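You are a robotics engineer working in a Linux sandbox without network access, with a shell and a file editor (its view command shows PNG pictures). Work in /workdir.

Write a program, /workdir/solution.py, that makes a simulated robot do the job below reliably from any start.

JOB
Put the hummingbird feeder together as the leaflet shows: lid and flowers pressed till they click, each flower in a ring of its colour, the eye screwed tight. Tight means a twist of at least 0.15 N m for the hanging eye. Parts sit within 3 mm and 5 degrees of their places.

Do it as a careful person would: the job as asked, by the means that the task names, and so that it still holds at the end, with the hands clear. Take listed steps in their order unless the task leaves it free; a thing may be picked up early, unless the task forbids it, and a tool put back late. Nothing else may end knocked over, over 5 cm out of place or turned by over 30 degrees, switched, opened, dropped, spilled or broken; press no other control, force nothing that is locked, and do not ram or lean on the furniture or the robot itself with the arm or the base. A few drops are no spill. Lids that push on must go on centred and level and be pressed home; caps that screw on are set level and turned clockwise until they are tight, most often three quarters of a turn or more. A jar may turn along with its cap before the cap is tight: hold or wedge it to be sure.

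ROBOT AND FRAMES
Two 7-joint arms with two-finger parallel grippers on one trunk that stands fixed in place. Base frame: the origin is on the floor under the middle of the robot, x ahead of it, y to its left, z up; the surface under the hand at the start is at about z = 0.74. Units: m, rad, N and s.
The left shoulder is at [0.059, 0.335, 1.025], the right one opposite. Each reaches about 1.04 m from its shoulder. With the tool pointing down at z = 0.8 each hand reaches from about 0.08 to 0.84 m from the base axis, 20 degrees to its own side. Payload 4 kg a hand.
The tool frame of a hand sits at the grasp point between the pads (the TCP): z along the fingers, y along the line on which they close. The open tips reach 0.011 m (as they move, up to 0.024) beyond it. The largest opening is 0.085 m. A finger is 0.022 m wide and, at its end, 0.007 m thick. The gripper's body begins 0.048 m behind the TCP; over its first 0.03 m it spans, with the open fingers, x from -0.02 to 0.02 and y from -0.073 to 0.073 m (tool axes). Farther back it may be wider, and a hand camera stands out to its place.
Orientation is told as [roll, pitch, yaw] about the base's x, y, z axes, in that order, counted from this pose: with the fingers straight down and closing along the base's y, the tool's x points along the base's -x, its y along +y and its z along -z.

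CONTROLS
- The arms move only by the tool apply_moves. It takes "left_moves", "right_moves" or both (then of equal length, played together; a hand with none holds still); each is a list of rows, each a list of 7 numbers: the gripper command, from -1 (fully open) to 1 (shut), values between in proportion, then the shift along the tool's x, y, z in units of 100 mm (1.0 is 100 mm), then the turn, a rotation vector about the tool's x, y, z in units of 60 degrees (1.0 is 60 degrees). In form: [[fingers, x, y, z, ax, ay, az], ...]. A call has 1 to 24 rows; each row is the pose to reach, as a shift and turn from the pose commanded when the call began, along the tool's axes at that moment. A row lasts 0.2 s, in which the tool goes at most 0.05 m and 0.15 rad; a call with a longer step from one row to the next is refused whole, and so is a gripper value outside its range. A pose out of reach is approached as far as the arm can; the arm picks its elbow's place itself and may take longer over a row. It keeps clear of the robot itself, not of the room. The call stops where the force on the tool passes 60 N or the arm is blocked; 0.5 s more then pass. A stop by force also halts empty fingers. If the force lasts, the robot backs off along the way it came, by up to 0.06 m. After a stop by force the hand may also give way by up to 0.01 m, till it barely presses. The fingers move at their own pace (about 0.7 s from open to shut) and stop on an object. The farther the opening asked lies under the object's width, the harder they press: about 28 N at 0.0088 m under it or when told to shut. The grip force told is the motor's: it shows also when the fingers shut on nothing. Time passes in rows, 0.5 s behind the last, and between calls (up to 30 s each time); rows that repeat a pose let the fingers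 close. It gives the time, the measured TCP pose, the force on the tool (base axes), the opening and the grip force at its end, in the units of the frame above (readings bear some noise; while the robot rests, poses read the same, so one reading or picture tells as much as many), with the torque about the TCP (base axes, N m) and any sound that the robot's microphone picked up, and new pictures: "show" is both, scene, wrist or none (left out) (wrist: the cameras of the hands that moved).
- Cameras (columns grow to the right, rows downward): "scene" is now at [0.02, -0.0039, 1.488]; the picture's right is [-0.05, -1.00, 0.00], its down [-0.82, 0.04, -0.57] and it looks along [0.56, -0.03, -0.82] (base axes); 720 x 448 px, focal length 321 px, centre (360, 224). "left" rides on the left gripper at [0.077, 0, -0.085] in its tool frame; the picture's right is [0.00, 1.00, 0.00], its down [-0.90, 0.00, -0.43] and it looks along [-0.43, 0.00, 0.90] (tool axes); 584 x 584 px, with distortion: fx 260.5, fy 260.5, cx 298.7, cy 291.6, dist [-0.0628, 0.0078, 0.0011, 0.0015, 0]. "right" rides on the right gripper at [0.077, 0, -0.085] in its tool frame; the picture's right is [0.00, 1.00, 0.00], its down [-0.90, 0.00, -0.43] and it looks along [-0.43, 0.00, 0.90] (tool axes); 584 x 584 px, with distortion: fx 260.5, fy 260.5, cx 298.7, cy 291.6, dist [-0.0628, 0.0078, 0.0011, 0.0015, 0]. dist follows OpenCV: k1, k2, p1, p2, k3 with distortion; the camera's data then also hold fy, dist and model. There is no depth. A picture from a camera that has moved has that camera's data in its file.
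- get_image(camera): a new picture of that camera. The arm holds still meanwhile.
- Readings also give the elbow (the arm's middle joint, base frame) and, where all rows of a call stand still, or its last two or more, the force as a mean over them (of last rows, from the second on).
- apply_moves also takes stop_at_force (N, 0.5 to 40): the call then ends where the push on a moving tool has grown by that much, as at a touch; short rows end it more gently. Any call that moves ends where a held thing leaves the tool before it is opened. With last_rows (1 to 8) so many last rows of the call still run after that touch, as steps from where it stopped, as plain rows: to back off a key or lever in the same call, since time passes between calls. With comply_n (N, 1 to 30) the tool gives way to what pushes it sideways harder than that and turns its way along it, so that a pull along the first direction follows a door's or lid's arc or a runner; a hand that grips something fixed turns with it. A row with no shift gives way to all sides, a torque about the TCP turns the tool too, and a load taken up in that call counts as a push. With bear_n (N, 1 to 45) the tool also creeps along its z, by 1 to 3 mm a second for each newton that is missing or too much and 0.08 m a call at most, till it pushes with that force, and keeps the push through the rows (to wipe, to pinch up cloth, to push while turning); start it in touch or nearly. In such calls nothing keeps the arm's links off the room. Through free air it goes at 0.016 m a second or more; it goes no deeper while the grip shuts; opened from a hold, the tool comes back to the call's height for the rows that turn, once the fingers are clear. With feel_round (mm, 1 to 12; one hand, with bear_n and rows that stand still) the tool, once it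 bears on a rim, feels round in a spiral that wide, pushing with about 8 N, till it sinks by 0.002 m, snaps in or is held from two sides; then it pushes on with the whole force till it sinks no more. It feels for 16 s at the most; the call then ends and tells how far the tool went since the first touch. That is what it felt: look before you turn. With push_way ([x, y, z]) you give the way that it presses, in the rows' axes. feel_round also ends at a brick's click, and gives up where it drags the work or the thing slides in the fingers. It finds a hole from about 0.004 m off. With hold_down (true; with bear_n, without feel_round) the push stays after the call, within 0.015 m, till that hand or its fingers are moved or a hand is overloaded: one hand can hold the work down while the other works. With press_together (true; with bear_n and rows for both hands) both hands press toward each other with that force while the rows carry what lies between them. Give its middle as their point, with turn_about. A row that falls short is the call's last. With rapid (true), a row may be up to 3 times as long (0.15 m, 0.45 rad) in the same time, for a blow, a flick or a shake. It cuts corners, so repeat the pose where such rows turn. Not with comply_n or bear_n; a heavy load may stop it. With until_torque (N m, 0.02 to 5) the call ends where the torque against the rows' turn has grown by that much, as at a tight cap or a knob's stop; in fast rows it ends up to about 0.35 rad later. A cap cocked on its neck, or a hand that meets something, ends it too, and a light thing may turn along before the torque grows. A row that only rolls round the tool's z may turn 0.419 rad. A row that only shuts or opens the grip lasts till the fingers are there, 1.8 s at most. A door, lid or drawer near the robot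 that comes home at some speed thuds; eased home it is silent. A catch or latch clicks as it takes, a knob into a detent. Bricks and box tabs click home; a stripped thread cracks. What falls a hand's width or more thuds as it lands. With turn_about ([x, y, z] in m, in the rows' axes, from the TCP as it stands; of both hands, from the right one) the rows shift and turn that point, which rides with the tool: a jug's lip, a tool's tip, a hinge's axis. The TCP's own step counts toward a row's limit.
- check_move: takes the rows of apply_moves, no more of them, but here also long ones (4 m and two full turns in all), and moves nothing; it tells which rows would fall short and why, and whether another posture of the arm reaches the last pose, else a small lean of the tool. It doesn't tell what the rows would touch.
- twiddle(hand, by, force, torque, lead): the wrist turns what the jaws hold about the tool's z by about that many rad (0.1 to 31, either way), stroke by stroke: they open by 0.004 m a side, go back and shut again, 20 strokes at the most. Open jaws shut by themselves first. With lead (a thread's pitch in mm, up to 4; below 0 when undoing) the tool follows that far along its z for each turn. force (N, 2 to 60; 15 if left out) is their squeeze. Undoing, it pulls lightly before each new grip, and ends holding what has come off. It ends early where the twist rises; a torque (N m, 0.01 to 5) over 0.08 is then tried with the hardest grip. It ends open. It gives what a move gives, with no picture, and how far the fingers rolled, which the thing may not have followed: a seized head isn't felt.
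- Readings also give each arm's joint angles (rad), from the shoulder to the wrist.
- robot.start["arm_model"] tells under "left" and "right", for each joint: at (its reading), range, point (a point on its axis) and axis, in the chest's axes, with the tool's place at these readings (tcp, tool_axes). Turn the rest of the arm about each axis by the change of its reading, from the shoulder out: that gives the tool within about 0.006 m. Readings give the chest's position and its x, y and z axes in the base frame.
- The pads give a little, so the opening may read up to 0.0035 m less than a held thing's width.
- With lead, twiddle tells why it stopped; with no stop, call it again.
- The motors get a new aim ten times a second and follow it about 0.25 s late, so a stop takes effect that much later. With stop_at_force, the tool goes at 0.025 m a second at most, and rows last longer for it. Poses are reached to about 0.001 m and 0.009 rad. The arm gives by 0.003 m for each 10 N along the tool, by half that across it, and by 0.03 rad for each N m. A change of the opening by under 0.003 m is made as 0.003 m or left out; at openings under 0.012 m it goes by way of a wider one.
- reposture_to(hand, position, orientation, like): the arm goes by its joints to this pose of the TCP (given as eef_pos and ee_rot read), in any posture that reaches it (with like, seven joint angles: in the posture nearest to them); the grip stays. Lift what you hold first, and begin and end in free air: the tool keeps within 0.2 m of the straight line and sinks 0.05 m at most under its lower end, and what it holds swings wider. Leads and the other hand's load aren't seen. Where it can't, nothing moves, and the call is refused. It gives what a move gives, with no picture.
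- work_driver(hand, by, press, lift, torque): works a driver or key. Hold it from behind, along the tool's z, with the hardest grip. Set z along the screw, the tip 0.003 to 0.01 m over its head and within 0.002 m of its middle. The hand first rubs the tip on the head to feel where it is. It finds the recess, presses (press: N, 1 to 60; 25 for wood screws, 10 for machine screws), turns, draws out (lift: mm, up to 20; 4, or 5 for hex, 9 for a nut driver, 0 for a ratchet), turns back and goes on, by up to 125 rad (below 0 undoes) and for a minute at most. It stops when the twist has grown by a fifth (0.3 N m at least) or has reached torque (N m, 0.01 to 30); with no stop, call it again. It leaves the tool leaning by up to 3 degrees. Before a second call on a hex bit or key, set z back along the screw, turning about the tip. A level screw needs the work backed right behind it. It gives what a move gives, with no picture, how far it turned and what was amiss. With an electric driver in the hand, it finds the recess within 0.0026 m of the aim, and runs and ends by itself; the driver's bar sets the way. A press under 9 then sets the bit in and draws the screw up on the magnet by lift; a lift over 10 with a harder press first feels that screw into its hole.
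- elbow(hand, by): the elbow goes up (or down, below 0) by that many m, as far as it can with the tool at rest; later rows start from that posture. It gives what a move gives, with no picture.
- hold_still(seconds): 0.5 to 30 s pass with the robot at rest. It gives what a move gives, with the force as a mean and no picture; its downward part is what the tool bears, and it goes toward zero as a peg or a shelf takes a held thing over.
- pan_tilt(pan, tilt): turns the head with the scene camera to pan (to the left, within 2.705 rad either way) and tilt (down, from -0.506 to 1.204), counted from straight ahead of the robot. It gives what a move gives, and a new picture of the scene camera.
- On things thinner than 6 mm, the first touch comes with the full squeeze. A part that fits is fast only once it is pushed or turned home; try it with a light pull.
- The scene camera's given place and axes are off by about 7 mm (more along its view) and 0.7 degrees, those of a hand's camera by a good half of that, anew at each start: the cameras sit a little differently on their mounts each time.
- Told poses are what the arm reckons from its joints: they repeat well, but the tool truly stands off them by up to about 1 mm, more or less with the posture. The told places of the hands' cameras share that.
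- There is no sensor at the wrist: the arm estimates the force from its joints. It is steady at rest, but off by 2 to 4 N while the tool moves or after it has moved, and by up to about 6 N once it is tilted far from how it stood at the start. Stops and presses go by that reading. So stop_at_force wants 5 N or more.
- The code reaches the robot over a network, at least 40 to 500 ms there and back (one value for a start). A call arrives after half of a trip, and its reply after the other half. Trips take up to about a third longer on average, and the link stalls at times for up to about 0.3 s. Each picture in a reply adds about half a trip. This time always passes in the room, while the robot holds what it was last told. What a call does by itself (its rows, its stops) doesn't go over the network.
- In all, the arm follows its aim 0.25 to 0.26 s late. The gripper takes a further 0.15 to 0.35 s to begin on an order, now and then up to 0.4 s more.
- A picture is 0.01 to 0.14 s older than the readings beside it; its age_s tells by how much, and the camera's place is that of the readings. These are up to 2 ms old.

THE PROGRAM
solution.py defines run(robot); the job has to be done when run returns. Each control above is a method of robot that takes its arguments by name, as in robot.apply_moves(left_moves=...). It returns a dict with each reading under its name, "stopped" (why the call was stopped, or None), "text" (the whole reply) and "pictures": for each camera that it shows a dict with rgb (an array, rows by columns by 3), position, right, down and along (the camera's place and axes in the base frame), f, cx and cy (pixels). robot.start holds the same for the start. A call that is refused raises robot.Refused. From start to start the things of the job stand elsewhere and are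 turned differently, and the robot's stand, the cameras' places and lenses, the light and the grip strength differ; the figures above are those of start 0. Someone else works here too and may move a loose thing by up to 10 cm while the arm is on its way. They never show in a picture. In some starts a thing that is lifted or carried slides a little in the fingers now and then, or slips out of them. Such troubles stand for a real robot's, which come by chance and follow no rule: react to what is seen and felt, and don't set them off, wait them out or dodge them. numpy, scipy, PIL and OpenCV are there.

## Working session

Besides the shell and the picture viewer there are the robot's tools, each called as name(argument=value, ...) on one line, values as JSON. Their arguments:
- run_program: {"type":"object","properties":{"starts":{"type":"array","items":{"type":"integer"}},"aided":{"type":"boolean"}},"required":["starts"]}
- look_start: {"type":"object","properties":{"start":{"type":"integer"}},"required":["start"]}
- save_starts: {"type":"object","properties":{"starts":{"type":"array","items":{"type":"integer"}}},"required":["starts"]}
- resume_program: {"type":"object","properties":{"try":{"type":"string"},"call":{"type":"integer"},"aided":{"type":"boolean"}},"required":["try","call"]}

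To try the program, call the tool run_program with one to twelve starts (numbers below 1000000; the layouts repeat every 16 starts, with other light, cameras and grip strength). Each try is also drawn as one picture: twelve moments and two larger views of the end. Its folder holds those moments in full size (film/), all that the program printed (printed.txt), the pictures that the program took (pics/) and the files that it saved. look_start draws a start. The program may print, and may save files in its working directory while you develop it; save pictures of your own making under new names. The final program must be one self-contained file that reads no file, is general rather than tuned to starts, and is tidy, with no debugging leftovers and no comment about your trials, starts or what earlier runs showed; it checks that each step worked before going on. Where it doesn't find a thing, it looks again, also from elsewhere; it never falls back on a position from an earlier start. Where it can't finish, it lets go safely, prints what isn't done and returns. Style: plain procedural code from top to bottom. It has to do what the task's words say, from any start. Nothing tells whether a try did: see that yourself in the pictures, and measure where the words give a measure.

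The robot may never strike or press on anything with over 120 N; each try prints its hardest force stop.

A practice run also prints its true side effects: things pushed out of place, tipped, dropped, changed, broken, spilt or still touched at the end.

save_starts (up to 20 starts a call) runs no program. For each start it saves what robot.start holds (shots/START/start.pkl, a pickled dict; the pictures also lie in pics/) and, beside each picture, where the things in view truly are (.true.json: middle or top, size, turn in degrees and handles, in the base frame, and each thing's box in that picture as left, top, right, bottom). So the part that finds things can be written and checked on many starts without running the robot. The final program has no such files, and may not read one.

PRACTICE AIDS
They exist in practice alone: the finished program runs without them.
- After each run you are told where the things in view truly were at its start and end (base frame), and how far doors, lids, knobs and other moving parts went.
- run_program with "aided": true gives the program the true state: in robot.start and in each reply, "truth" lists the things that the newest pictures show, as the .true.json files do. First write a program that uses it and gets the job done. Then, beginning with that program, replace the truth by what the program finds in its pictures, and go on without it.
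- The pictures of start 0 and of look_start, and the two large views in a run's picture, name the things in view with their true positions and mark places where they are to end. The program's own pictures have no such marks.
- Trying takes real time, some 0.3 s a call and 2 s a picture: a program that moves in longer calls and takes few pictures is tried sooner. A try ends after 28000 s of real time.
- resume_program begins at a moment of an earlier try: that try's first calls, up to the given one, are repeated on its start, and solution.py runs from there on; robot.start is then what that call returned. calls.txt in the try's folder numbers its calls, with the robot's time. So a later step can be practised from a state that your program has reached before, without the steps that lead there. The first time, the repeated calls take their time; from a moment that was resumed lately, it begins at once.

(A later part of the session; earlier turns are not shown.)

```bash
cd /workdir && cat src/40_pictures.py src/45_measuring.py
```

```text
# ---------------------------------------------------------------- pictures

def view_from(picture, mount, hidden):
    """A picture with its camera. Colours are put on a scale that spreads out the highlights and the shadows;
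    a fourth channel is 0 where the convex pieces in `hidden` cover the picture."""
    told = frame(picture["position"])
    told[:3, :3] = Rotation.from_matrix(np.column_stack([picture[k] for k in ("right", "down", "along")])).as_matrix()
    view = SimpleNamespace(told=told, pose=told @ mount, dist=picture["dist"],
                           focal=np.array([picture["f"], picture["fy"]]),
                           middle=np.array([picture["cx"], picture["cy"]]))
    rgb = cv2.GaussianBlur(picture["rgb"].astype(np.float32), (0, 0), 0.6)
    free = np.ones(rgb.shape[:2], np.uint8)
    for piece in hidden:
        cv2.fillConvexPoly(free, cv2.convexHull(project(view, piece).astype(np.int32)), 0)
    view.image = np.dstack([np.log((rgb + 10) / (290 - rgb)), cv2.erode(free, np.ones((13, 13)))]).astype(np.float32)
    return view


def unmasked(view):
    return SimpleNamespace(**{**vars(view), "image": np.maximum(view.image, np.float32([-9, -9, -9, 1]))})


def look(hand):
    tool = pose_of(hand)
    hidden = [apply(tool, box) for box in box_points(hand_boxes(width_of(hand))[:7], 3)]
    if bot.held[hand]:
        hidden += [apply(tool @ bot.held[hand].pose, piece) for piece in SHAPES[bot.held[hand].kind]]
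    return view_from(bot.robot.get_image(camera=hand)["pictures"][hand], bot.mount[hand], hidden)


def project(view, points):
    local = apply(inv(view.pose), points)
    depth = np.maximum(local[..., 2], 0.3 * norm(local, axis=-1))
    x, y = local[..., 0] / depth, local[..., 1] / depth
    k1, k2, p1, p2, k3 = view.dist
    r2 = x * x + y * y
    radial = 1 + r2 * (k1 + r2 * (k2 + r2 * k3))
    bent = [x * radial + 2 * p1 * x * y + p2 * (r2 + 2 * x * x), y * radial + 2 * p2 * x * y + p1 * (r2 + 2 * y * y)]
    return np.stack(bent, axis=-1) * view.focal + view.middle


def sample(image, pixels):
    flat = pixels.astype(np.float32).reshape(-1, pixels.shape[-2], 2)
    return cv2.remap(image, flat, None, cv2.INTER_LINEAR).reshape(*pixels.shape[:-1], -1)


def grid(middle, count, pitch):
    """A level square of points around the middle, x along the columns and y along the rows."""
    steps = np.arange(-count, count + 1) * pitch
    return middle + np.stack(np.meshgrid(steps, steps, [0.0]), axis=-1)[:, :, 0]


def on_level(view, points, level):
    """Where the camera's lines of sight through the points meet that height."""
    eye = view.pose[:3, 3]
    return eye + (points - eye) * ((level - eye[2]) / (points[..., 2:] - eye[2]))


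def tones(view, middle, count, pitch):
    """The picture as seen from above on a level, with maps from 0 to 1 of the parts' colours.
    Colours are judged against the green of the table top nearby, which evens out light and exposure."""
    below = grid(np.append(view.pose[:2, 3], TABLE), 30, 0.008)
    table = sample(view.image, project(view, below)).reshape(-1, 4)
    table = table[table[:, 3] > 0.9, :3]
    if len(table) < 300:
        raise Trouble("the table top isn't in view")
    green = table @ [-1, 2, -1]
    table = table[green > np.percentile(green, 90) - 0.2]
    points = grid(middle, count, pitch)
    image = sample(view.image, project(view, points))
    seen = image[..., 3] > 0.99
    red, light, blue = np.moveaxis(image[..., :3] - np.median(table, axis=0), 2, 0)
    warm, yellow = red - light, light - blue
    hue = yellow - 0.7 * warm
    plain = (seen & (np.abs(warm) < 0.2) & (np.abs(yellow) < 0.25) & (np.abs(light + 0.2) < 0.9)).astype(np.float32)
    box = (int(0.08 / pitch),) * 2
    light = light - cv2.blur(light * plain, box) / (cv2.blur(plain, box) + 0.02)

    def ramp(value, threshold, width):
        return np.clip((value - threshold) / width + 0.5, 0, 1) * seen

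    bright = ramp(light, 0.55, 0.4) * ramp(-warm, -0.8, 0.2)
    return {"points": points, "seen": seen.astype(np.float32), "table": plain, "hue": hue, "light": light,
            "red": ramp(warm - 0.7 * yellow, 0.75, 0.4),
            "yellow": ramp(hue, 0.2, 0.2),
            "white": bright * ramp(-yellow, -0.18, 0.15),
            "bright": np.maximum(bright, ramp(hue, 0.2, 0.2)),
            "dim": ramp(-red, -0.5, 0.5) * ramp(-light, 0.3, 0.3),
            "dark": ramp(-light, 0.45, 0.7) * ramp(-warm, -0.75, 0.2),
            "black": ramp(1.5 * warm - light, 0.95, 0.5) * ramp(-warm, -0.6, 0.2) * ramp(-yellow, -0.25, 0.15)}


def ring_mean(values, seen, inner, outer):
    """For each pixel, the mean of the values that are seen in a ring round it; radii in pixels."""
    radius = norm(grid(np.zeros(3), int(outer), 1.0), axis=2)
    ring = ((inner <= radius) & (radius <= outer)).astype(np.float32)
    total, count = (cv2.filter2D(image, -1, ring / ring.sum(), borderType=cv2.BORDER_CONSTANT)
                    for image in (values, seen))
    return total / np.maximum(count, 0.65)


def spot_large(view, kind):
    """The place of the dish, lid or perch over the table, and how clearly it shows: about 1 at best."""
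    tone, heights, inner, outer = LARGE[kind]
    pitch, found = 0.002, []
    for height in heights:
        maps = tones(view, np.append(view.pose[:2, 3], TABLE + height), 190, pitch)
        score = ring_mean(maps[tone], maps["seen"], inner / pitch, outer / pitch)
        score -= ring_mean(maps[tone], maps["seen"], outer / pitch + 2, outer / pitch + 6)
        best = np.unravel_index((score * (maps["points"][..., 0] > TABLE_EDGE)).argmax(), score.shape)
        found.append((maps["points"][best] - height * UP, score[best]))
    return max(found, key=lambda spot: spot[1])


def without_thin(image, thinnest):
    return cv2.morphologyEx(image, cv2.MORPH_OPEN, cv2.getStructuringElement(cv2.MORPH_ELLIPSE, (thinnest, thinnest)))


def spot_small(view):
    """The flowers, spacers, moats and eyes that the picture seems to show, as (kind, rough middle)."""
    pitch = 0.001
    maps = tones(view, np.append(view.pose[:2, 3], TABLE + 0.016), 300, pitch)
    found = []
    for tone, thinnest in (("bright", 3), ("yellow", 3), ("white", 7), ("black", 7), ("red", 7)):
        mask = without_thin((maps[tone] > 0.5).astype(np.uint8), thinnest)
        for outline in cv2.findContours(mask, cv2.RETR_LIST, cv2.CHAIN_APPROX_NONE)[0]:
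            (column, row), radius = cv2.minEnclosingCircle(outline)
            area = -cv2.contourArea(outline, oriented=True)
            if not 4 < radius < 42 or area < 1.1 * radius ** 2:
                continue
            around = np.array([column, row]) + (radius + 5) * heading(np.linspace(0, 2 * np.pi, 36))[None, :, :2]
            outside = {name: sample(maps[name], around).mean() for name in maps if name != "points"}
            within = cv2.fillPoly(np.zeros_like(mask), [outline], 1) > 0
            inside = {name: maps[name][within].mean() for name in ("hue", "dark", "light")}
            inside["hole"] = hole_area(maps, column, row)
            kind = small_kind(tone, radius, area, inside, outside)
            if kind and outside["seen"] > 0.85:
                found.append((kind, maps["points"][int(row), int(column)]))
    return found


def hole_area(maps, column, row):
    """How many pixels near that one are as dark as a hole. A flower has only a small dot; a thumb nut, which
    looks much like it, has a bore."""
    return np.sum(cv2.getRectSubPix(maps["light"], (13, 13), (column, row)) < -0.5)


def small_kind(tone, radius, area, inside, outside):
    """What a patch of colour may be, from its size in mm and from what lies in it and round it."""
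    if tone == "red":
        return "moat" if radius > 24 and outside["table"] > 0.4 else None
    if tone == "black":
        on_lid = area > 200 and outside["red"] > 0.2 and outside["table"] + outside["red"] + outside["bright"] > 0.6
        return "spacer" if radius < 27 and inside["light"] < -1.1 and (outside["table"] > 0.6 or on_lid) else None
    if outside["white"] > 0.4 or area < 330 or inside["hue"] < -0.55:
        return None
    if radius > 18 and inside["dark"] > 0.1 and inside["hue"] > 0:
        return "eye" if radius < 32 and outside["table"] + outside["red"] > 0.3 else None
    distinct = inside["hue"] > 0.4 or inside["light"] - outside["light"] > 1.05 or area > 2.25 * radius ** 2
    return flower_of(inside["hue"]) if distinct and radius < 23 and inside["hole"] < BORE else None


def flower_of(hue):
    return "yellow flower" if hue > 0.08 else "white flower"


def flower_shown(views, pose):
    """Which of the two kinds the flower in that pose is."""
    return flower_of(np.mean([np.median(tones(view, apply(pose, 0.016 * UP), 45, 0.001)["hue"][39:52, 39:52])
                              for view in views]))


def round_centre(view, guess, inner, outer, search):
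    """The common centre of the round edges between two radii, on the level of the guess, whatever their colours.
    Also tells for what share of the way round the clearest of them shows."""
    pixel = norm(guess - view.pose[:3, 3]) / view.focal[0]
    pitch = pixel / 2
    count = int((outer + search) / pitch) + 12
    flat = sample(view.image, project(view, grid(guess, count, pitch)))
    radii = np.arange(inner, outer + pixel / 2, 0.8 * pixel)
    spokes = radii[:, None, None] * heading(np.linspace(0, 2 * np.pi, 40, endpoint=False))[:, :2] / pitch
    centre = np.zeros(3)
    for steps, step in ((int(search / pixel) + 1, pixel), (3, pixel / 3), (3, pixel / 9)):
        centres = grid(centre, steps, step).reshape(-1, 3)
        rings = sample(flat, (count + centres[:, None, None, :2] / pitch + spokes).reshape(len(centres), -1, 2))
        rings = rings.reshape(len(centres), len(radii), -1, 4)
        slopes = np.diff(rings[..., :3], axis=1) * (np.minimum(rings[:, 1:, :, 3:], rings[:, :-1, :, 3:]) > 0.99)
        slopes /= np.sqrt(np.einsum("...c,...c", slopes, slopes)[..., None] + 0.25 ** 2)
        agreement = np.sum(slopes.mean(axis=2) ** 2, axis=2)
        best = agreement.sum(axis=1).argmax()
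        centre = centres[best]
    return guess + centre, np.sqrt(agreement[best].max())


# ---------------------------------------------------------------- measuring

def misses(pose, sightings):
    """By how many pixels a part in that pose misses its sightings, each a (view, point on the part, pixel)."""
    return np.array([project(view, apply(pose, point)) - pixel for view, point, pixel in sightings])


def adjusted(pose, sightings, leeway):
    """The pose that best explains the sightings, given how far it may shift along and turn about x, y and z."""
    def errors(shares):
        return np.append(misses(nudged(pose, shares * leeway), sightings), 0.3 * shares)

    return nudged(pose, least_squares(errors, np.zeros(6), loss="soft_l1", f_scale=0.5).x * leeway)


def sighting(view, pose, mark, offset=(0, 0, 0), search=0.005):
    """A round mark of a part that is roughly in that pose, and how clearly it shows."""
    height, inner, outer = mark
    point = offset + height * UP
    centre, clarity = round_centre(view, apply(pose, point), inner, outer, search)
    return (view, point, project(view, centre)), clarity


def rough_lid(view, level):
    """The pose of a level lid at that height, up to a sixth of a turn, from the pattern of its rings or flowers."""
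    pitch = 0.002
    maps = tones(view, np.append(view.pose[:2, 3], level + RING[0]), 140, pitch)
    red, seen = maps["red"], maps["seen"]
    ports = np.minimum(ring_mean(seen - red, seen, 2, 4.5), ring_mean(red, seen, 8, 10))
    best, pose = 0, None
    for turn in np.arange(0, SIXTH, 0.035):
        pattern = np.zeros((61, 61), np.float32)
        columns, rows, _ = np.rint(30 + ports_of(frame(rotvec=turn * UP), 0) / pitch).astype(int).T
        pattern[rows, columns] = 1
        score = cv2.filter2D(ports, -1, pattern, borderType=cv2.BORDER_CONSTANT)
        if score.max() > best:
            best, pose = score.max(), frame(maps["points"].reshape(-1, 3)[score.argmax()] - RING[0] * UP, turn * UP)
    if best < 2:
        raise Trouble("the lid isn't in view")
    return pose


def is_covered(view, top):
    """Whether a flower's head seems to lie round that point: it is bright farther out than a ring of the lid is."""
    circles = top + np.array([0.0075, 0.011, 0.02])[:, None, None] * heading(ALL_ROUND)
    inner, edge, outer = sample(view.image, project(view, circles))[..., 1]
    return np.mean(edge > (np.percentile(inner, 80) + np.percentile(outer, 30)) / 2) > 0.5


def port_sightings(view, lid):
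    """For each port that shows: the sighting of its ring, or of the dot of the flower that sits in it."""
    found = {}
    for port, offset in enumerate(ports_of(np.eye(4), 0)):
        foot = offset + (FLOWER["seat"] - PARTS["lid"].seat) * UP
        seen, clarity = sighting(view, lid, RING, offset)
        if clarity < 0.8 and is_covered(view, apply(lid, foot + DOT[0] * UP)):
            seen, clarity = sighting(view, lid, DOT, foot)
        if clarity > 0.68:
            found[port] = seen
    return found


def measure_lid(views, level, leeway):
    """The lid's pose with its x toward a yellow ring, and for each port that shows whether a flower sits in it."""
    lid = rough_lid(views[0], level)
    for _ in range(2):
        ports = [pair for view in views for pair in port_sightings(view, lid).items()]
        if len(ports) < 3:
            raise Trouble("too few of the lid's ports are in view")
        lid = adjusted(lid, [seen for _, seen in ports], leeway)
    ports = [(port, seen) for port, seen in ports if norm(misses(lid, [seen])) < 2]
    hues, filled = ([], []), {}
    for port, (view, point, _) in ports:
        colours = sample(view.image, project(view, apply(lid, point + 0.008 * heading(ALL_ROUND)))[None])[0]
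        hues[port % 2].append(np.median(colours[:, 1] - colours[:, 2]))
        filled[port] = point[2] > RING[0]
    if len(filled) < 3 or not all(hues):
        raise Trouble("too few of the lid's ports are in view")
    first = int(np.mean(hues[1]) > np.mean(hues[0]))
    return lid @ frame(rotvec=first * SIXTH * UP), {(port - first) % 6: full for port, full in filled.items()}


def measure_feeder(*views):
    """Brings the feeder's pose up to date. Returns, for each port that shows, whether it is filled."""
    lid, filled = measure_lid(views, TABLE + PARTS["lid"].seat, np.array([0.02, 0.02, 0, 0, 0, 0.3]))
    thirds = int(np.rint(bearing_of((inv(lid) @ bot.feeder)[:3, 0]) / THIRD))
    bot.feeder = lid @ frame(rotvec=thirds * THIRD * UP)
    return {(port - 2 * thirds) % 6: full for port, full in filled.items()}


def measure_dish(view):
    place, clarity = spot_large(view, "dish")
    if clarity < 0.4:
        raise Trouble("the dish isn't in view")
    height, inner, outer = DISH_RIM
    return frame(round_centre(view, place + height * UP, inner, outer, 0.006)[0] - height * UP)


def measure_round(views, kind, pose, leeway):
    """The pose of an upright part from the round edges on its top; None if they don't show in every view."""
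    seen, clarities = zip(*(sighting(view, pose, PARTS[kind].mark, search=0.008) for view in views))
    pose = adjusted(pose, seen, leeway)
    return pose if min(clarities) > 0.5 and np.abs(misses(pose, seen)).max() < 2.5 else None


def spokes(view, perch):
    """The turn that brings the perch's x onto a spoke, and how clearly two of the three show: 0.8 at best.
    They can be as light as what lies behind them, so hue counts for more than brightness."""
    angles = np.radians(np.arange(0, 360, 0.5))
    along = np.linspace(0.034, 0.088, 19)[:, None, None] * heading(angles) + 0.003 * UP
    strips = np.array([sample(view.image, project(view, apply(perch, along + side * heading(angles + np.pi / 2))))
                       for side in (-0.005, -0.0012, 0, 0.0012, 0.005)])
    colours = strips[..., :3] @ np.array([[1 / 3, 2.5, 0], [1 / 3, -2.5, 2.5], [1 / 3, 0, -2.5]])
    left, right = colours[1:4].mean(axis=0) - colours[[0, 4]]
    ridge = np.sqrt(np.clip(np.sum(left * right, axis=2), 0, 0.64)) * (strips[..., 3].min(axis=0) > 0.99)
    score = np.median(np.percentile(ridge, 35, axis=0).reshape(3, -1), axis=0)
    near = score.argmax() + np.arange(-8, 9)
    weights = np.maximum(score[near % len(score)] - score.max() / 2, 1e-9)
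    return np.radians(0.5) * np.average(near, weights=weights), score.max()


def measure_perch(view, rough):
    """The pose of the perch near the rough one, with its x along a spoke; None if it doesn't show there."""
    pose = measure_round([view], "perch", rough, ANY_SHIFT * [1, 1, 0, 0, 0, 0])
    if pose is None:
        return None
    turn, clarity = spokes(view, pose)
    return pose @ frame(rotvec=turn * UP) if clarity > 0.3 else None


def shows_spacer(views, seat):
    """Whether the spacer is in its seat: what shows round the rod there is then far less red than the lid."""
    circles = np.array([apply(bot.feeder, 0.07 * heading(ALL_ROUND) + RING[0] * UP),
                        apply(seat, 0.007 * heading(ALL_ROUND) + 0.0175 * UP)])
    lid, tube = np.mean([np.median(sample(view.image, project(view, circles))[..., 0], axis=1) for view in views], 0)
    return lid - tube > 1.25


def shows_well(view, moat):
    """Whether the moat in that place has its open side up: its tube is then lighter than the well round it."""
    circles = middle_of("moat", moat) + 0.012 * UP + np.array([0.0062, 0.017])[:, None, None] * heading(ALL_ROUND)
    tube, well = np.median(sample(view.image, project(view, circles))[..., 0], axis=1)
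    return tube - well > 0.12


def shows_dot(view, flower):
    """Whether a dark dot lies where a flower in that pose has one."""
    patch = sample(view.image, project(view, grid(apply(flower, DOT[0] * UP), 7, 0.0005)))[..., 1]
    return np.percentile(patch, 75) - patch.min() > 0.8


def silhouette(view, points, kind, pose):
    """The part in that pose as the view would show it, drawn on a level grid of points."""
    canvas = np.zeros(points.shape[:2], np.float32)
    corner, pitch = points[0, 0], points[0, 1, 0] - points[0, 0, 0]
    for piece in SHAPES[kind]:
        pixels = (on_level(view, apply(pose, piece), corner[2]) - corner)[:, :2] / pitch
        cv2.fillConvexPoly(canvas, cv2.convexHull(np.rint(pixels * 16).astype(np.int32)), 1.0, shift=4)
    return canvas


def likeness(evidence, kind, pose, search=0):
    """How well the part's silhouettes match the evidence of the views, at shifts of up to so many pixels."""
    size = 0.012 + np.ptp(np.vstack(SHAPES[kind]), axis=0).max() * 0.6
    total = 0
    for view, points, shown in evidence:
        corner, pitch = points[0, 0], points[0, 1, 0] - points[0, 0, 0]
        half = int(size / pitch)
        middle = (on_level(view, middle_of(kind, pose), corner[2]) - corner)[:2] / pitch
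        column, row = np.clip(np.rint(middle), half + search, len(points) - half - search - 1).astype(int)
        drawn = silhouette(view, points[row - half:row + half + 1, column - half:column + half + 1], kind, pose)
        half += search
        total += cv2.matchTemplate(shown[row - half:row + half + 1, column - half:column + half + 1], drawn,
                                   cv2.TM_CCOEFF_NORMED)
    return total / len(evidence)


def evidence_of(views, kind, place, pitch):
    """For each view: a level grid round the place, and how much each point of it looks like the part."""
    maps = [tones(view, place, int((0.2 if kind in LARGE else 0.095) / pitch), pitch) for view in views]
    return [(view, tone["points"], np.float32(tone[PARTS[kind].tone] + (tone["seen"] - tone["table"]) / 2))
            for view, tone in zip(views, maps)]


def best_of(evidence, kind, poses):
    """Of several poses, the one that matches best when it is shifted by up to 24 pixels, as shifted."""
    search, pitch = 24, np.diff(evidence[0][1][0, :2, 0])
    scores = np.array([likeness(evidence, kind, pose, search) for pose in poses])
    index, row, column = np.unravel_index(scores.argmax(), scores.shape)
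    return shifted(poses[index], pitch * np.array([column - search, row - search, 0]))


def refined(evidence, kind, pose, leeway):
    """The pose nearby whose silhouettes match best, and how well: 1 at best."""
    steps = np.diag(leeway)[np.flatnonzero(leeway)]
    best = minimize(lambda shares: -likeness(evidence, kind, nudged(pose, shares @ steps)).max(), np.zeros(len(steps)),
                    method="Nelder-Mead", options={"initial_simplex": np.eye(len(steps) + 1, len(steps)),
                                                   "xatol": 0.05, "fatol": 0.002, "maxfev": 150})
    return nudged(pose, best.x @ steps), -best.fun


def match_small(views, kind, place):
    """How a small part near the place rests, if it is of that kind: its pose and how well that matches.
    Its top has to show what belongs there: a round mark, a flower's dot, the moat's well or its underside."""
    rough, fine = (evidence_of(views, kind, np.append(place[:2], TABLE + 0.016), pitch) for pitch in (0.001, 0.0005))
    fits = []
    for tilt in PARTS[kind].rests:
        round_only = tilt % 180 == 0 and kind != "eye"
        poses = [resting(kind, np.append(place[:2], TABLE + height), np.radians(tilt), turn)
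                 for turn, height in product([0] if round_only else ALL_ROUND, (0, 0.012, 0.024, 0.036))]
        leeway = np.array([0.002, 0.002, 0.004, 0, 0, 0 if round_only else 0.12])
        pose, score = refined(fine, kind, best_of(rough, kind, poses), leeway)
        if tilt == 0 and PARTS[kind].mark:
            marked = measure_round(views, kind, pose, ANY_SHIFT)
            if marked is not None and marked[2, 3] > TABLE - 0.0035:
                pose, score = marked, max(likeness(fine, kind, marked).max() + 0.08, 0.76)
            else:
                score -= 0.08
        above = points_of(kind, pose)[:, 2].min() - TABLE
        if above < 0.003 and (tilt > 0 or not PARTS[kind].mark):
            pose, score = refined(fine, kind, shifted(pose, -above * UP), leeway * [1, 1, 0, 1, 1, 1])
        if kind in FLOWERS and 0 < tilt < 90 and not shows_dot(views[0], pose):
            score -= 0.08
        if kind == "moat" and round_only and shows_well(views[0], pose) != (tilt == 0):
            score -= 0.3
        fits.append((pose, score - 0.03 * (above > 0.007)))
    return max(fits, key=lambda fit: fit[1])


def match_stray_spacer(views, place):
    """The pose of the spacer if it leans on something on the lid, and how well that matches. It mirrors the red there
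    and is only dim. So is the perch, but that is thinner."""
    place = np.append(place[:2], LID_TOP)
    maps = [tones(view, place + 0.016 * UP, 95, 0.001) for view in views]
    evidence = [(view, tone["points"], without_thin(np.float32(tone["dim"]), 9)) for view, tone in zip(views, maps)]
    poses = [resting("spacer", place, tilt, turn) for tilt, turn in product((0.5, 1, 1.5), ALL_ROUND)]
    return refined(evidence, "spacer", best_of(evidence, "spacer", poses), np.array([0.002] * 3 + [0.2] * 3))


def match_perch(views, place):
    """The rough pose of the perch near the place, from its rim. It may lie flat, lean on something or lie on top."""
    evidence = evidence_of(views, "perch", np.append(place[:2], TABLE + 0.025), 0.002)
    poses = [resting("perch's rim", np.append(place[:2], TABLE + height), tilt, turn)
             for (height, tilt), turn in product(((0, 0.03), (0, 0.2), (0, 0.35), (0.03, 0.1)), ALL_ROUND[::2])]
    pose, _ = refined(evidence, "perch's rim", best_of(evidence, "perch's rim", poses),
                      np.array([0.003, 0.003, 0.006, 0.06, 0.06, 0]))
    return frame(np.append(pose[:2, 3], TABLE)) if pose[2, 3] < TABLE + 0.004 else pose


def match_eye(views):
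    """The pose of the eye if it stands on the rod, else None. Its sides mirror the moat, so only its top counts."""
    seat = frame(np.append(bot.feeder[:2, 3], TABLE + PARTS["eye"].seat))
    evidence = evidence_of(views, "eye", middle_of("eye", seat), 0.0005)
    pose = max((seat @ frame(rotvec=turn * UP) for turn in ALL_ROUND[:12]),
               key=lambda pose: likeness(evidence, "eye's top", pose).max())
    pose, score = refined(evidence, "eye's top", pose, np.array([0.001, 0.001, 0.003, 0, 0, 0.15]))
    return pose if score > 0.45 else None
```

```bash
cd /workdir && cat src/50_finding.py src/60_planning.py
```

```text
# ---------------------------------------------------------------- finding the parts

def calibrate(hand, lid):
    """Works out how the hand's camera truly sits on its mount, from pictures of the lid taken from all round."""
    middle, views, sightings, first = lid[:3, 3], [], [], None
    for turn, lean, higher, back, left in ((-1.4, 0.68, 0, 0.1, 0), (-1.4, 0.1, 0, -0.04, 0), (-0.5, 0.3, 0.13, 0, 0.1),
                                           (0, 0.68, 0, 0, 0), (0, 0.68, 0, 0.1, -0.1), (0.5, 0.3, 0.13, 0.1, 0),
                                           (1.4, 0.1, 0, -0.04, 0), (1.4, 0.68, 0, 0.1, 0)):
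        ways = [(6 * abs(off), [camera_over(middle, LOOKING_Z + higher,
                                            tool_pose(middle, outward(hand, middle) + turn + off, lean), back, left)])
                for off in np.arange(-1.2, 1.3, 0.3)]
        if min(effort(hand, *poses) for _, poses in ways) < 8:
            travel_easiest(hand, ways)
            set_opening(hand, FULL_OPENING)
            views.append(look(hand))
            own = rough_lid(views[-1], middle[2])
            first = own if first is None else first
            own = own @ frame(rotvec=np.rint(bearing_of((inv(own) @ first)[:3, 0]) / SIXTH) * SIXTH * UP)
            sightings += port_sightings(views[-1], own).values()
    if len(sightings) < 20:
        raise Trouble(f"the {hand} camera saw too little of the lid")
    leeway = np.array([0.02, 0.02, 0.001, 0.005, 0.005, 0.1] + 3 * [0.005] + 3 * [0.006])

    def errors(shares):
        change = shares * leeway
        for view in views:
            view.pose = view.told @ frame(change[6:9], change[9:])
        return np.append(misses(nudged(first, change[:6]), sightings), 0.5 * shares)

    shares = least_squares(errors, np.zeros(12), loss="soft_l1", f_scale=0.7).x
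    if np.percentile(np.abs(errors(shares)), 90) > 1.3:
        raise Trouble(f"the lid didn't lie still for the {hand} camera")
    bot.mount[hand] = frame(*(shares * leeway)[6:].reshape(2, 3))
    bot.calibrated.append(hand)


def to_do():
    return list((Counter(STEPS) - Counter(kind for kind, _ in bot.fitted)).elements())


def loose(kind, pose, doubt=0.0):
    """A part that isn't fitted yet. The doubt is how far from above it the camera was that placed it."""
    return SimpleNamespace(kind=kind, pose=pose, doubt=doubt)


def known(kind):
    return [thing for thing in bot.things if thing.kind == kind]


def forget(*things):
    bot.things = [other for other in bot.things if all(other is not thing for thing in things)]


def family(kind):
    return "bright" if kind in FLOWERS + ("eye",) else kind


def is_spurious(view, kind, place):
    """Whether a small thing that seems to be there is in truth a piece of the feeder or of a large part.
    What lies on the feeder is only believed from straight above it."""
    on_lid = frame(on_level(view, place, LID_TOP + 0.005))
    if bot.fitted and apart(on_lid, bot.feeder) < 0.085:
        ports = ports_of(bot.feeder, 0)[list(bot.ports)]
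        return (apart(view.pose, bot.feeder) > 0.03 or apart(on_lid, bot.feeder) < 0.022
                or any(apart(on_lid, frame(port)) < 0.008 for port in ports))
    return any(apart(thing.pose, frame(place)) < LARGE[thing.kind][3] + 0.008
               for thing in bot.things if thing.kind in LARGE and (thing.kind != "perch" or kind == "spacer"))


def note(view):
    """Adds the small parts that the picture shows to those known. The view from most nearly above counts."""
    for kind, place in spot_small(view):
        if kind in to_do() and not is_spurious(view, kind, place):
            seen = loose(kind, resting(kind, np.append(place[:2], TABLE)), apart(view.pose, frame(place)))
            twins = [thing for thing in bot.things if family(thing.kind) == family(kind)
                     and norm((middle_of(thing.kind, thing.pose) - place)[:2]) < 0.024]
            if all(seen.doubt < twin.doubt for twin in twins):
                forget(*twins)
                bot.things.append(seen)


def survey(wide=False):
    """Looks over the table from above, and notes afresh where the feeder and the loose parts are."""
    spots = [(0.42, -0.2), (0.64, -0.2), (0.64, 0.1), (0.64, 0.36), (0.42, 0.36), (0.42, 0.1)]
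    if wide:
        spots = [(0.28, -0.1), (0.36, -0.4), (0.66, -0.42), (0.53, -0.1), (0.72, -0.1),
                 (0.72, 0.22), (0.66, 0.48), (0.36, 0.48), (0.53, 0.22), (0.28, 0.22)]
    views = []
    for spot in spots:
        point = np.append(spot, TABLE)
        hand = nearer_hand(point)
        ways = [(abs(turn), [camera_over(point, TABLE + 0.36, tool_pose(point, turn, 0.35))]) for turn in (0, -1, 1)]
        travel_easiest(hand, ways)
        set_opening(hand, FULL_OPENING)
        views.append(look(hand))
    bot.things = []
    for kind in LARGE:
        (place, clarity), view = max(((spot_large(view, kind), view) for view in views), key=lambda seen: seen[0][1])
        if clarity > 0.3 and (kind in to_do() or not bot.fitted):
            bot.things.append(loose(kind, frame(place)))
        if clarity > 0.3 and kind == "lid" and not known("dish"):
            place = on_level(view, place + RING[0] * UP, LID_TOP)
            if apart(frame(place), bot.feeder) > 0.02:
                bot.feeder = shifted(bot.feeder, (place - bot.feeder[:3, 3]) * [1, 1, 0])
    for view in views:
        note(view)
    bot.surveyed = True


def close_views(point):
    """Two close pictures of the point: from straight above, and at a slant."""
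    hand = nearer_hand(point) if nearer_hand(point) in bot.calibrated else bot.calibrated[0]
    ways = []
    for turn, lean, slant in product(np.arange(-2, 2.1, 0.4), (0, 0.45, FULL_LEAN),
                                     ((0.14, 0), (0.06, 0.13), (0.06, -0.13))):
        pose = tool_pose(point, outward(hand, point) + turn, lean)
        ways.append((abs(turn) + abs(lean - 0.45) + 3 * (lean == 0) + 5 * abs(slant[1]),
                     [camera_over(point, LOOKING_Z, pose, *slant), camera_over(point, LOOKING_Z, pose)]))
    _, above = travel_easiest(hand, ways)
    set_opening(hand, FULL_OPENING)
    view = look(hand)
    go(hand, above)
    return look(hand), view


def examine_large(views, thing):
    """The pose of the dish, lid or perch; None if it isn't under the camera, and then its place is corrected."""
    place, clarity = spot_large(views[0], thing.kind)
    if clarity < 0.3:
        raise Trouble(f"the {thing.kind} isn't where it was")
    thing.pose = frame(place)
    if apart(thing.pose, views[0].pose) > 0.025:
        return None
    if thing.kind == "dish":
        return measure_dish(views[0])
    if thing.kind == "lid":
        return measure_lid(views, TABLE, ANY_POSE)[0]
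    return measure_perch(views[0], match_perch(views, place))


def is_built_in(kind, pose):
    """Whether a small part in that pose would be inside the feeder, and so can't be a loose one."""
    middle = frame(middle_of(kind, pose))
    sunk = apart(middle, bot.feeder) < 0.07 and points_of(kind, pose)[:, 2].min() < LID_TOP - 0.006
    return bool(bot.fitted) and (sunk or any(apart(middle, bot.feeder @ other) < 0.014 for _, other in bot.fitted))


def lies_on_feeder(thing):
    return apart(thing.pose, bot.feeder) < 0.11 and points_of(thing.kind, thing.pose)[:, 2].min() > LID_TOP - 0.012


def examine_small(views, thing):
    """The pose of a small part, whose kind may be corrected; None if no loose part is there."""
    if thing.kind == "moat" and lies_on_feeder(thing):
        return measure_round(views, "moat", thing.pose, ANY_SHIFT)
    if thing.kind == "spacer" and 0.02 < apart(thing.pose, bot.feeder) < 0.08:
        pose, score = match_stray_spacer(views, middle_of("spacer", thing.pose))
        return pose if score > 0.68 else None
    kinds = [kind for kind in dict.fromkeys(to_do()) if family(kind) == family(thing.kind)]
    fits = [(*match_small(views, kind, middle_of(thing.kind, thing.pose)), kind) for kind in kinds]
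    pose, score, kind = max(fits, key=lambda fit: fit[1])
    if score < 0.72 or is_built_in(kind, pose):
        return None
    if kind in FLOWERS:
        kind = flower_shown(views, pose)
        if hole_area(tones(views[0], apply(pose, 0.016 * UP), 45, 0.001), 45, 45) >= BORE:
            return None
    thing.kind = kind
    return pose


def examine(thing):
    """Measures a loose part from close by. Returns whether it is there."""
    for _ in range(3):
        views = close_views(middle_of(thing.kind, thing.pose))
        pose = (examine_large if thing.kind in LARGE else examine_small)(views, thing)
        if pose is not None or thing.kind not in LARGE:
            break
    if pose is None:
        forget(thing)
        if apart(thing.pose, bot.feeder) < 0.15:
            bot.last_place = thing.pose
    else:
        points = points_of(thing.kind, pose)
        above, pitch = points[:, 2].min() - TABLE, max(np.ptp(points[:, 0]), 0.027) / 50
        amid_table = tones(views[0], middle_of(thing.kind, pose), 45, pitch)["table"].mean() > 0.35
        on_table = above < (0.008 if amid_table else 0.0025)
        thing.pose, thing.doubt = shifted(pose, -above * on_table * UP), 0
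    note(views[0])
    return pose is not None


def misses_at(thing):
    return sum(apart(thing.pose, pose) < 0.025 for pose in bot.missed)


def is_hemmed_in(thing):
    """Whether a part lies under the feeder's edge, or has proved to be too near it for the fingers."""
    points = points_of(thing.kind, thing.pose)
    radii = norm(points[points[:, 2] < LID_TOP - 0.012, :2] - bot.feeder[:2, 3], axis=1)
    edge = LARGE["lid" if "perch" in to_do() else "perch"][3]
    return bool(bot.fitted) and radii.min(initial=1) < edge + 0.005 + 0.015 * misses_at(thing)


def find(kind):
    """A loose part of that kind, measured from close by. Where none is known, the table is searched again.
    None if there is none to be seen."""
    def drawback(thing):
        return apart(thing.pose, bot.feeder) + 0.2 * misses_at(thing) + (thing.kind != kind)

    examined = []
    for search in ("known", "near", "wide"):
        if search != "known":
            survey(wide=search == "wide")
        while True:
            likely = [thing for thing in bot.things
                      if (thing.kind == kind or search == "wide" and family(thing.kind) == family(kind))
                      and all(apart(thing.pose, pose) > 0.02 for pose in examined)
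                      and norm(thing.pose[:2, 3] - shoulder(nearer_hand(thing.pose[:3, 3]))[:2]) < 0.88]
            if not likely:
                break
            thing = min(likely, key=drawback)
            examined.append(thing.pose)
            if examine(thing) and thing.kind == kind:
                return thing
    return None


def follow_perch(view):
    """Notes by how much the fitted perch is turned from where it belongs."""
    seat = shifted(bot.feeder, (PARTS["perch"].seat - PARTS["lid"].seat) * UP)
    turn, clarity = spokes(view, seat)
    if clarity > 0.3:
        bot.askew = wrapped(turn - SIXTH / 2, THIRD)
        perch = inv(bot.feeder) @ seat @ frame(rotvec=turn * UP)
        bot.fitted = [(kind, perch if kind == "perch" else pose) for kind, pose in bot.fitted]


def look_at_feeder():
    """Measures the feeder from close by, and notes what its ports hold and how the perch is turned.
    Returns the pictures."""
    for _ in range(3):
        views = close_views(bot.feeder[:3, 3])
        bot.ports = measure_feeder(views[0])
        if apart(views[0].pose, bot.feeder) < 0.02:
            bot.fitted = [(kind, pose) for kind, pose in bot.fitted
                          if kind not in FLOWERS or bot.ports.get(port_at(pose), True)]
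            if bot.fitted:
                note(views[0])
            if "perch" not in to_do():
                follow_perch(views[0])
            return views
    raise Trouble("the feeder doesn't stay put")


def note_stray_moat(view):
    """Looks for the moat on top of the feeder. Its red doesn't stand out there, so only its round edges tell."""
    height, inner, outer = PARTS["moat"].mark
    guesses = grid(np.append(bot.feeder[:2, 3], LID_TOP + 0.01 + height), 3, 0.03).reshape(-1, 3)
    centre, clarity = max((round_centre(view, guess, inner, outer, 0.015) for guess in guesses), key=lambda fit: fit[1])
    if clarity > 0.5:
        bot.things.append(loose("moat", frame(centre - height * UP)))


def find_on_feeder(kind, near):
    """The pose of a part of that kind that shows in or near its seat but isn't counted as fitted; else None.
    Of several flowers, it is the nearest to the given pose."""
    views = look_at_feeder()
    seat = frame(np.append(bot.feeder[:2, 3], TABLE + PARTS[kind].seat))
    if kind in FLOWERS:
        counted = [port_at(pose) for fitted, pose in bot.fitted if fitted == kind]
        ports = [port for port, full in bot.ports.items() if full and FLOWERS[port % 2] == kind and port not in counted]
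        poses = map(frame, ports_of(seat @ frame(rotvec=rotvec_of(bot.feeder)), 0)[ports])
        return min(poses, key=lambda pose: apart(pose, near), default=None)
    if kind == "lid":
        return bot.feeder if measure_lid(views, seat[2, 3], ANY_POSE)[0][2, 3] > seat[2, 3] - 0.01 else None
    if kind == "spacer":
        return seat if shows_spacer(views, seat) else None
    if kind == "eye":
        return match_eye(views)
    pose = measure_perch(views[0], seat) if kind == "perch" else measure_round(views, kind, seat, ANY_SHIFT)
    if pose is not None and apart(pose, seat) < 0.005 and pose[2, 3] > seat[2, 3] - 0.008:
        return pose if kind == "perch" or shows_well(views[0], pose) else None
    if kind == "moat":
        note_stray_moat(views[0])
    return None


# ---------------------------------------------------------------- planning

def grip_pose(kind, bearing, lean):
    """The tool's pose in the part's own frame, for taking it by its upper end."""
    part = PARTS[kind]
    inset = 0.009 * np.sin(lean)
    pose = tool_pose(np.zeros(3), bearing, lean)
    on_axis = apply(pose, [-inset, 0, finger_reach(part.width)])
    return shifted(pose, (part.corner + (0.011 - inset) * np.sin(lean)) * UP - on_axis)


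def tips_on(point, bearing, lean, opening):
    """The tool's pose with the lowest edge of the finger tips at the point."""
    tool = tool_pose(np.zeros(3), bearing, lean)
    return shifted(tool, point - apply(tool, [-0.011 * np.sign(lean), 0, finger_reach(opening)]))


def grip_option(cost, hand, pose, width, tilt=0.0, rough=False):
    """A way to take a part: the tool's pose in the part's own frame, the width between the fingers and the tilt at
    which the part can be set down again. A rough grip is only good for that."""
    return SimpleNamespace(cost=cost, hand=hand, pose=pose, width=width, tilt=tilt, rough=rough)


def top_grips(thing, onward):
    """The options for taking a part by its upper end, given what each hand and lean cost later on."""
    grips = [(cost, hand, grip_pose(thing.kind, bearing, lean))
             for (hand, lean), cost in onward.items() for bearing in PARTS[thing.kind].bearings]
    return [grip_option(cost + 10 * abs((thing.pose @ grip)[2, 1]), hand, grip, PARTS[thing.kind].width)
            for cost, hand, grip in grips]


def grip_across(thing, tool, point, width):
    """A grip, turned like the tool, with the ends of the pads round the point but clear of what the part lies on."""
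    tool = shifted(tool, point - apply(tool, (finger_reach(width) - 0.007) * UP))
    short = points_of(thing.kind, thing.pose)[:, 2].min() + 0.0025 - hand_points(tool, width + GAPE)[:, 2].min()
    return inv(thing.pose) @ shifted(tool, max(short, 0) * UP)


def foot_grips(thing, height, width, onward):
    """The options for taking a part that doesn't stand upright from above, at that height on its axis, given what
    each hand and lean cost once it is passed on."""
    point, axis, options = apply(thing.pose, height * UP), thing.pose[:3, 2], []
    for bearing, lean, roll, hand in product(ALL_ROUND if axis[2] < -0.9 else [bearing_of(-axis), bearing_of(axis)],
                                             (0, 0.3, -0.3), (0, 0.25, -0.25), HANDS):
        tool = frame(rotvec=roll * heading(bearing)) @ tool_pose(np.zeros(3), bearing, lean)
        cost = (3 * abs(lean) + 8 * abs(roll) + 40 * (tool[:2, 0] @ axis[:2] > 0.4)
                + min(cost for (taker, _), cost in onward.items() if taker != hand))
        options.append(grip_option(cost, hand, grip_across(thing, tool, point, width), width, tilt_of(thing.pose)))
    return options


def rough_grips(thing, extra):
    """The options for taking a part anyhow across its middle, best along its axis or square to it."""
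    points, middle, options = points_of(thing.kind, thing.pose), middle_of(thing.kind, thing.pose), []
    for turn, lean, hand in product(ALL_ROUND, (0, 0.35, FULL_LEAN), HANDS):
        tool = tool_pose(np.zeros(3), bearing_of(thing.pose[:3, 2]) + turn, lean)
        across = (points - middle) @ tool[:3, 1]
        grip = grip_across(thing, tool, middle + (across.max() + across.min()) / 2 * tool[:3, 1], np.ptp(across))
        cost = extra + 3 * lean + 100 * np.ptp(across) + 6 * abs(np.sin(2 * turn) * np.sin(tilt_of(thing.pose)))
        options.append(grip_option(cost, hand, grip, np.ptp(across), tilt_of(thing.pose), rough=True))
    return options


def seats_of(kind):
    """The poses in which a part of that kind would sit right, at any turn that it may have."""
    places = [bot.feeder[:3, 3]]
    if kind in FLOWERS:
        places = [place for port, place in enumerate(ports_of(bot.feeder, 0))
                  if FLOWERS[port % 2] == kind and not bot.ports.get(port)]
    turns = bearing_of(bot.feeder[:3, 0]) + (SIXTH / 2 + THIRD * np.arange(3) if kind == "perch" else ALL_ROUND)
    return [frame(np.append(place[:2], TABLE + PARTS[kind].seat), turn * UP) for place, turn in product(places, turns)]


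def obstacles(but=None):
    """Points on the loose parts, on the feeder as far as it is built, and on the bounds of the work area."""
    points = [points_of(thing.kind, thing.pose) for thing in bot.things if thing is not but]
    points.append(points_of("dish", shifted(bot.feeder, -PARTS["lid"].seat * UP)))
    points += [points_of(kind, bot.feeder @ pose) for kind, pose in bot.fitted]
    return np.vstack(points + bot.bounds)


def work_area():
    """Points on a fence round the parts: what stands beyond them and to their sides isn't known."""
    places = np.array([thing.pose[:2, 3] for thing in bot.things])
    (far, left), right = places.max(axis=0), places[:, 1].min()
    return np.array([[(far + 0.03 + 0.55 * height, left - step, TABLE + height),
                      (far - step / 2, left + 0.09, TABLE + height),
                      (far - step / 2, right - 0.12, TABLE + height)]
                     for height, step in product(np.arange(0.02, 0.16, 0.012), np.arange(0, 1, 0.012))]).reshape(-1, 3)


def way_to(kind, tool):
    """The poses that the tool passes through to put a part in its seat; for the eye, a stroke of the wrist too."""
    turns = (0, np.pi / 2, np.pi) if kind == "eye" else (0,)
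    return [shifted(tool, max(0.92 - tool[2, 3], 0) * UP)] + [tool @ frame(rotvec=turn * UP) for turn in turns]


def strain(hand, way, opening, *groups, floor=TABLE):
    """The cost of coming straight down to a pose: hard postures count, and near misses of the groups of points."""
    cost, pose = effort(hand, *way), way[1]
    if not np.isfinite(cost) or hand_points(pose, opening)[:, 2].min() < floor + 0.0005:
        return np.inf
    cost += 4 * max(0.05 - SIDE[hand] * pose[1, 3], 0) + abs(pose[2, 0]) * (1 - np.cos(bearing_of(pose[:3, 0])))
    for points in groups:
        gap = min(clearance(shifted(pose, height * UP), opening, points) for height in (0, 0.02, 0.04, 0.07))
        cost += 25 * max(1 - gap / 0.008, 0) ** 2
    return cost


def best_seat(hand, kind, grip):
    """The least cost of putting a part that is held so into a seat, and that seat."""
    around = obstacles()
    return min(((strain(hand, way_to(kind, seat @ grip), PARTS[kind].width + RELEASE, around), seat)
                for seat in seats_of(kind)), key=lambda option: option[0], default=(np.inf, None))


def seat_costs(kind):
    """For each hand and lean of the grip, the cost of seating the part. The cost has a limit, since a part that
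    can't be seated as it is held can be put down nearer and taken again."""
    return {(hand, lean): min(best_seat(hand, kind, grip_pose(kind, PARTS[kind].bearings[0], lean))[0], 40)
            + 2 * (FULL_LEAN - lean)
            for hand, lean in product(bot.calibrated, (0,) if kind == "eye" else (FULL_LEAN, 0.35, 0))}


def easiest_grip(thing, options, stays=False):
    """The easiest of the options for taking a part. One that stays is in its seat, and is only taken to be turned."""
    around, itself, least, best = obstacles(but=thing), points_of(thing.kind, thing.pose), np.inf, None
    for option in sorted(options, key=lambda option: option.cost):
        if option.cost < least:
            cost = option.cost + strain(option.hand, way_to(thing.kind if stays else None, thing.pose @ option.pose),
                                        option.width + GAPE, around, itself, floor=itself[:, 2].min())
            least, best = (cost, option) if cost < least else (least, best)
    if best is None:
        raise Trouble(f"the {thing.kind} is out of reach")
    return best


def drawn_back(tool):
    return tool @ frame([0, 0, -0.09])


def effort_aloft(hand, tool):
    """The cost of a pose in the air between the arms, reached along the tool's own axis."""
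    if hand_points(drawn_back(tool), 0.04)[:, 2].min() < ROD_TOP + 0.03:
        return np.inf
    return effort(hand, drawn_back(tool), tool)


def plan_pass(giver, onward):
    """Where in the air the part is passed on, and the grip with which the other hand takes it."""
    taker, held = OTHER[giver], bot.held[giver]
    part = PARTS[held.kind]
    offers = []
    for x, swing, slope, spin in product((0.45, 0.55), (0, -0.5, 0.5), (0.6, 0.9, 1.2, 1.5), ALL_ROUND[::2]):
        tipped = frame(rotvec=(-SIDE[taker] * slope, 0, 0))
        offer = frame([x, 0, TRAVEL_Z], swing * UP) @ tipped @ frame(rotvec=spin * UP)
        offers.append((effort_aloft(giver, offer @ inv(held.pose)), offer))
    giver_points = hand_points(inv(held.pose), width_of(giver))
    grips = []
    for (hand, lean), bearing in product(onward, part.bearings):
        if hand == taker:
            grip = grip_pose(held.kind, bearing, lean)
            gap = clearance(grip, part.width + GAPE, giver_points)
            crossed = abs((held.pose @ grip)[1, 1])
            grips.append((onward[hand, lean] + 25 * max(1 - gap / 0.008, 0) ** 2 + 5 * crossed, grip))
    offers = [(cost + 4 * (straight_way(giver, drawn_back(offer @ inv(held.pose))) is None), offer)
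              for cost, offer in sorted(offers, key=lambda offer: offer[0])[:60]]
    options = [(cost + extra + effort_aloft(taker, offer @ grip), offer, grip)
               for cost, offer in offers for extra, grip in sorted(grips, key=lambda grip: grip[0])[:6]]
    cost, offer, grip = min(options, key=lambda option: option[0])
    if not np.isfinite(cost):
        raise Trouble(f"the {held.kind} can't be passed to the {taker} hand")
    return offer, grip
```

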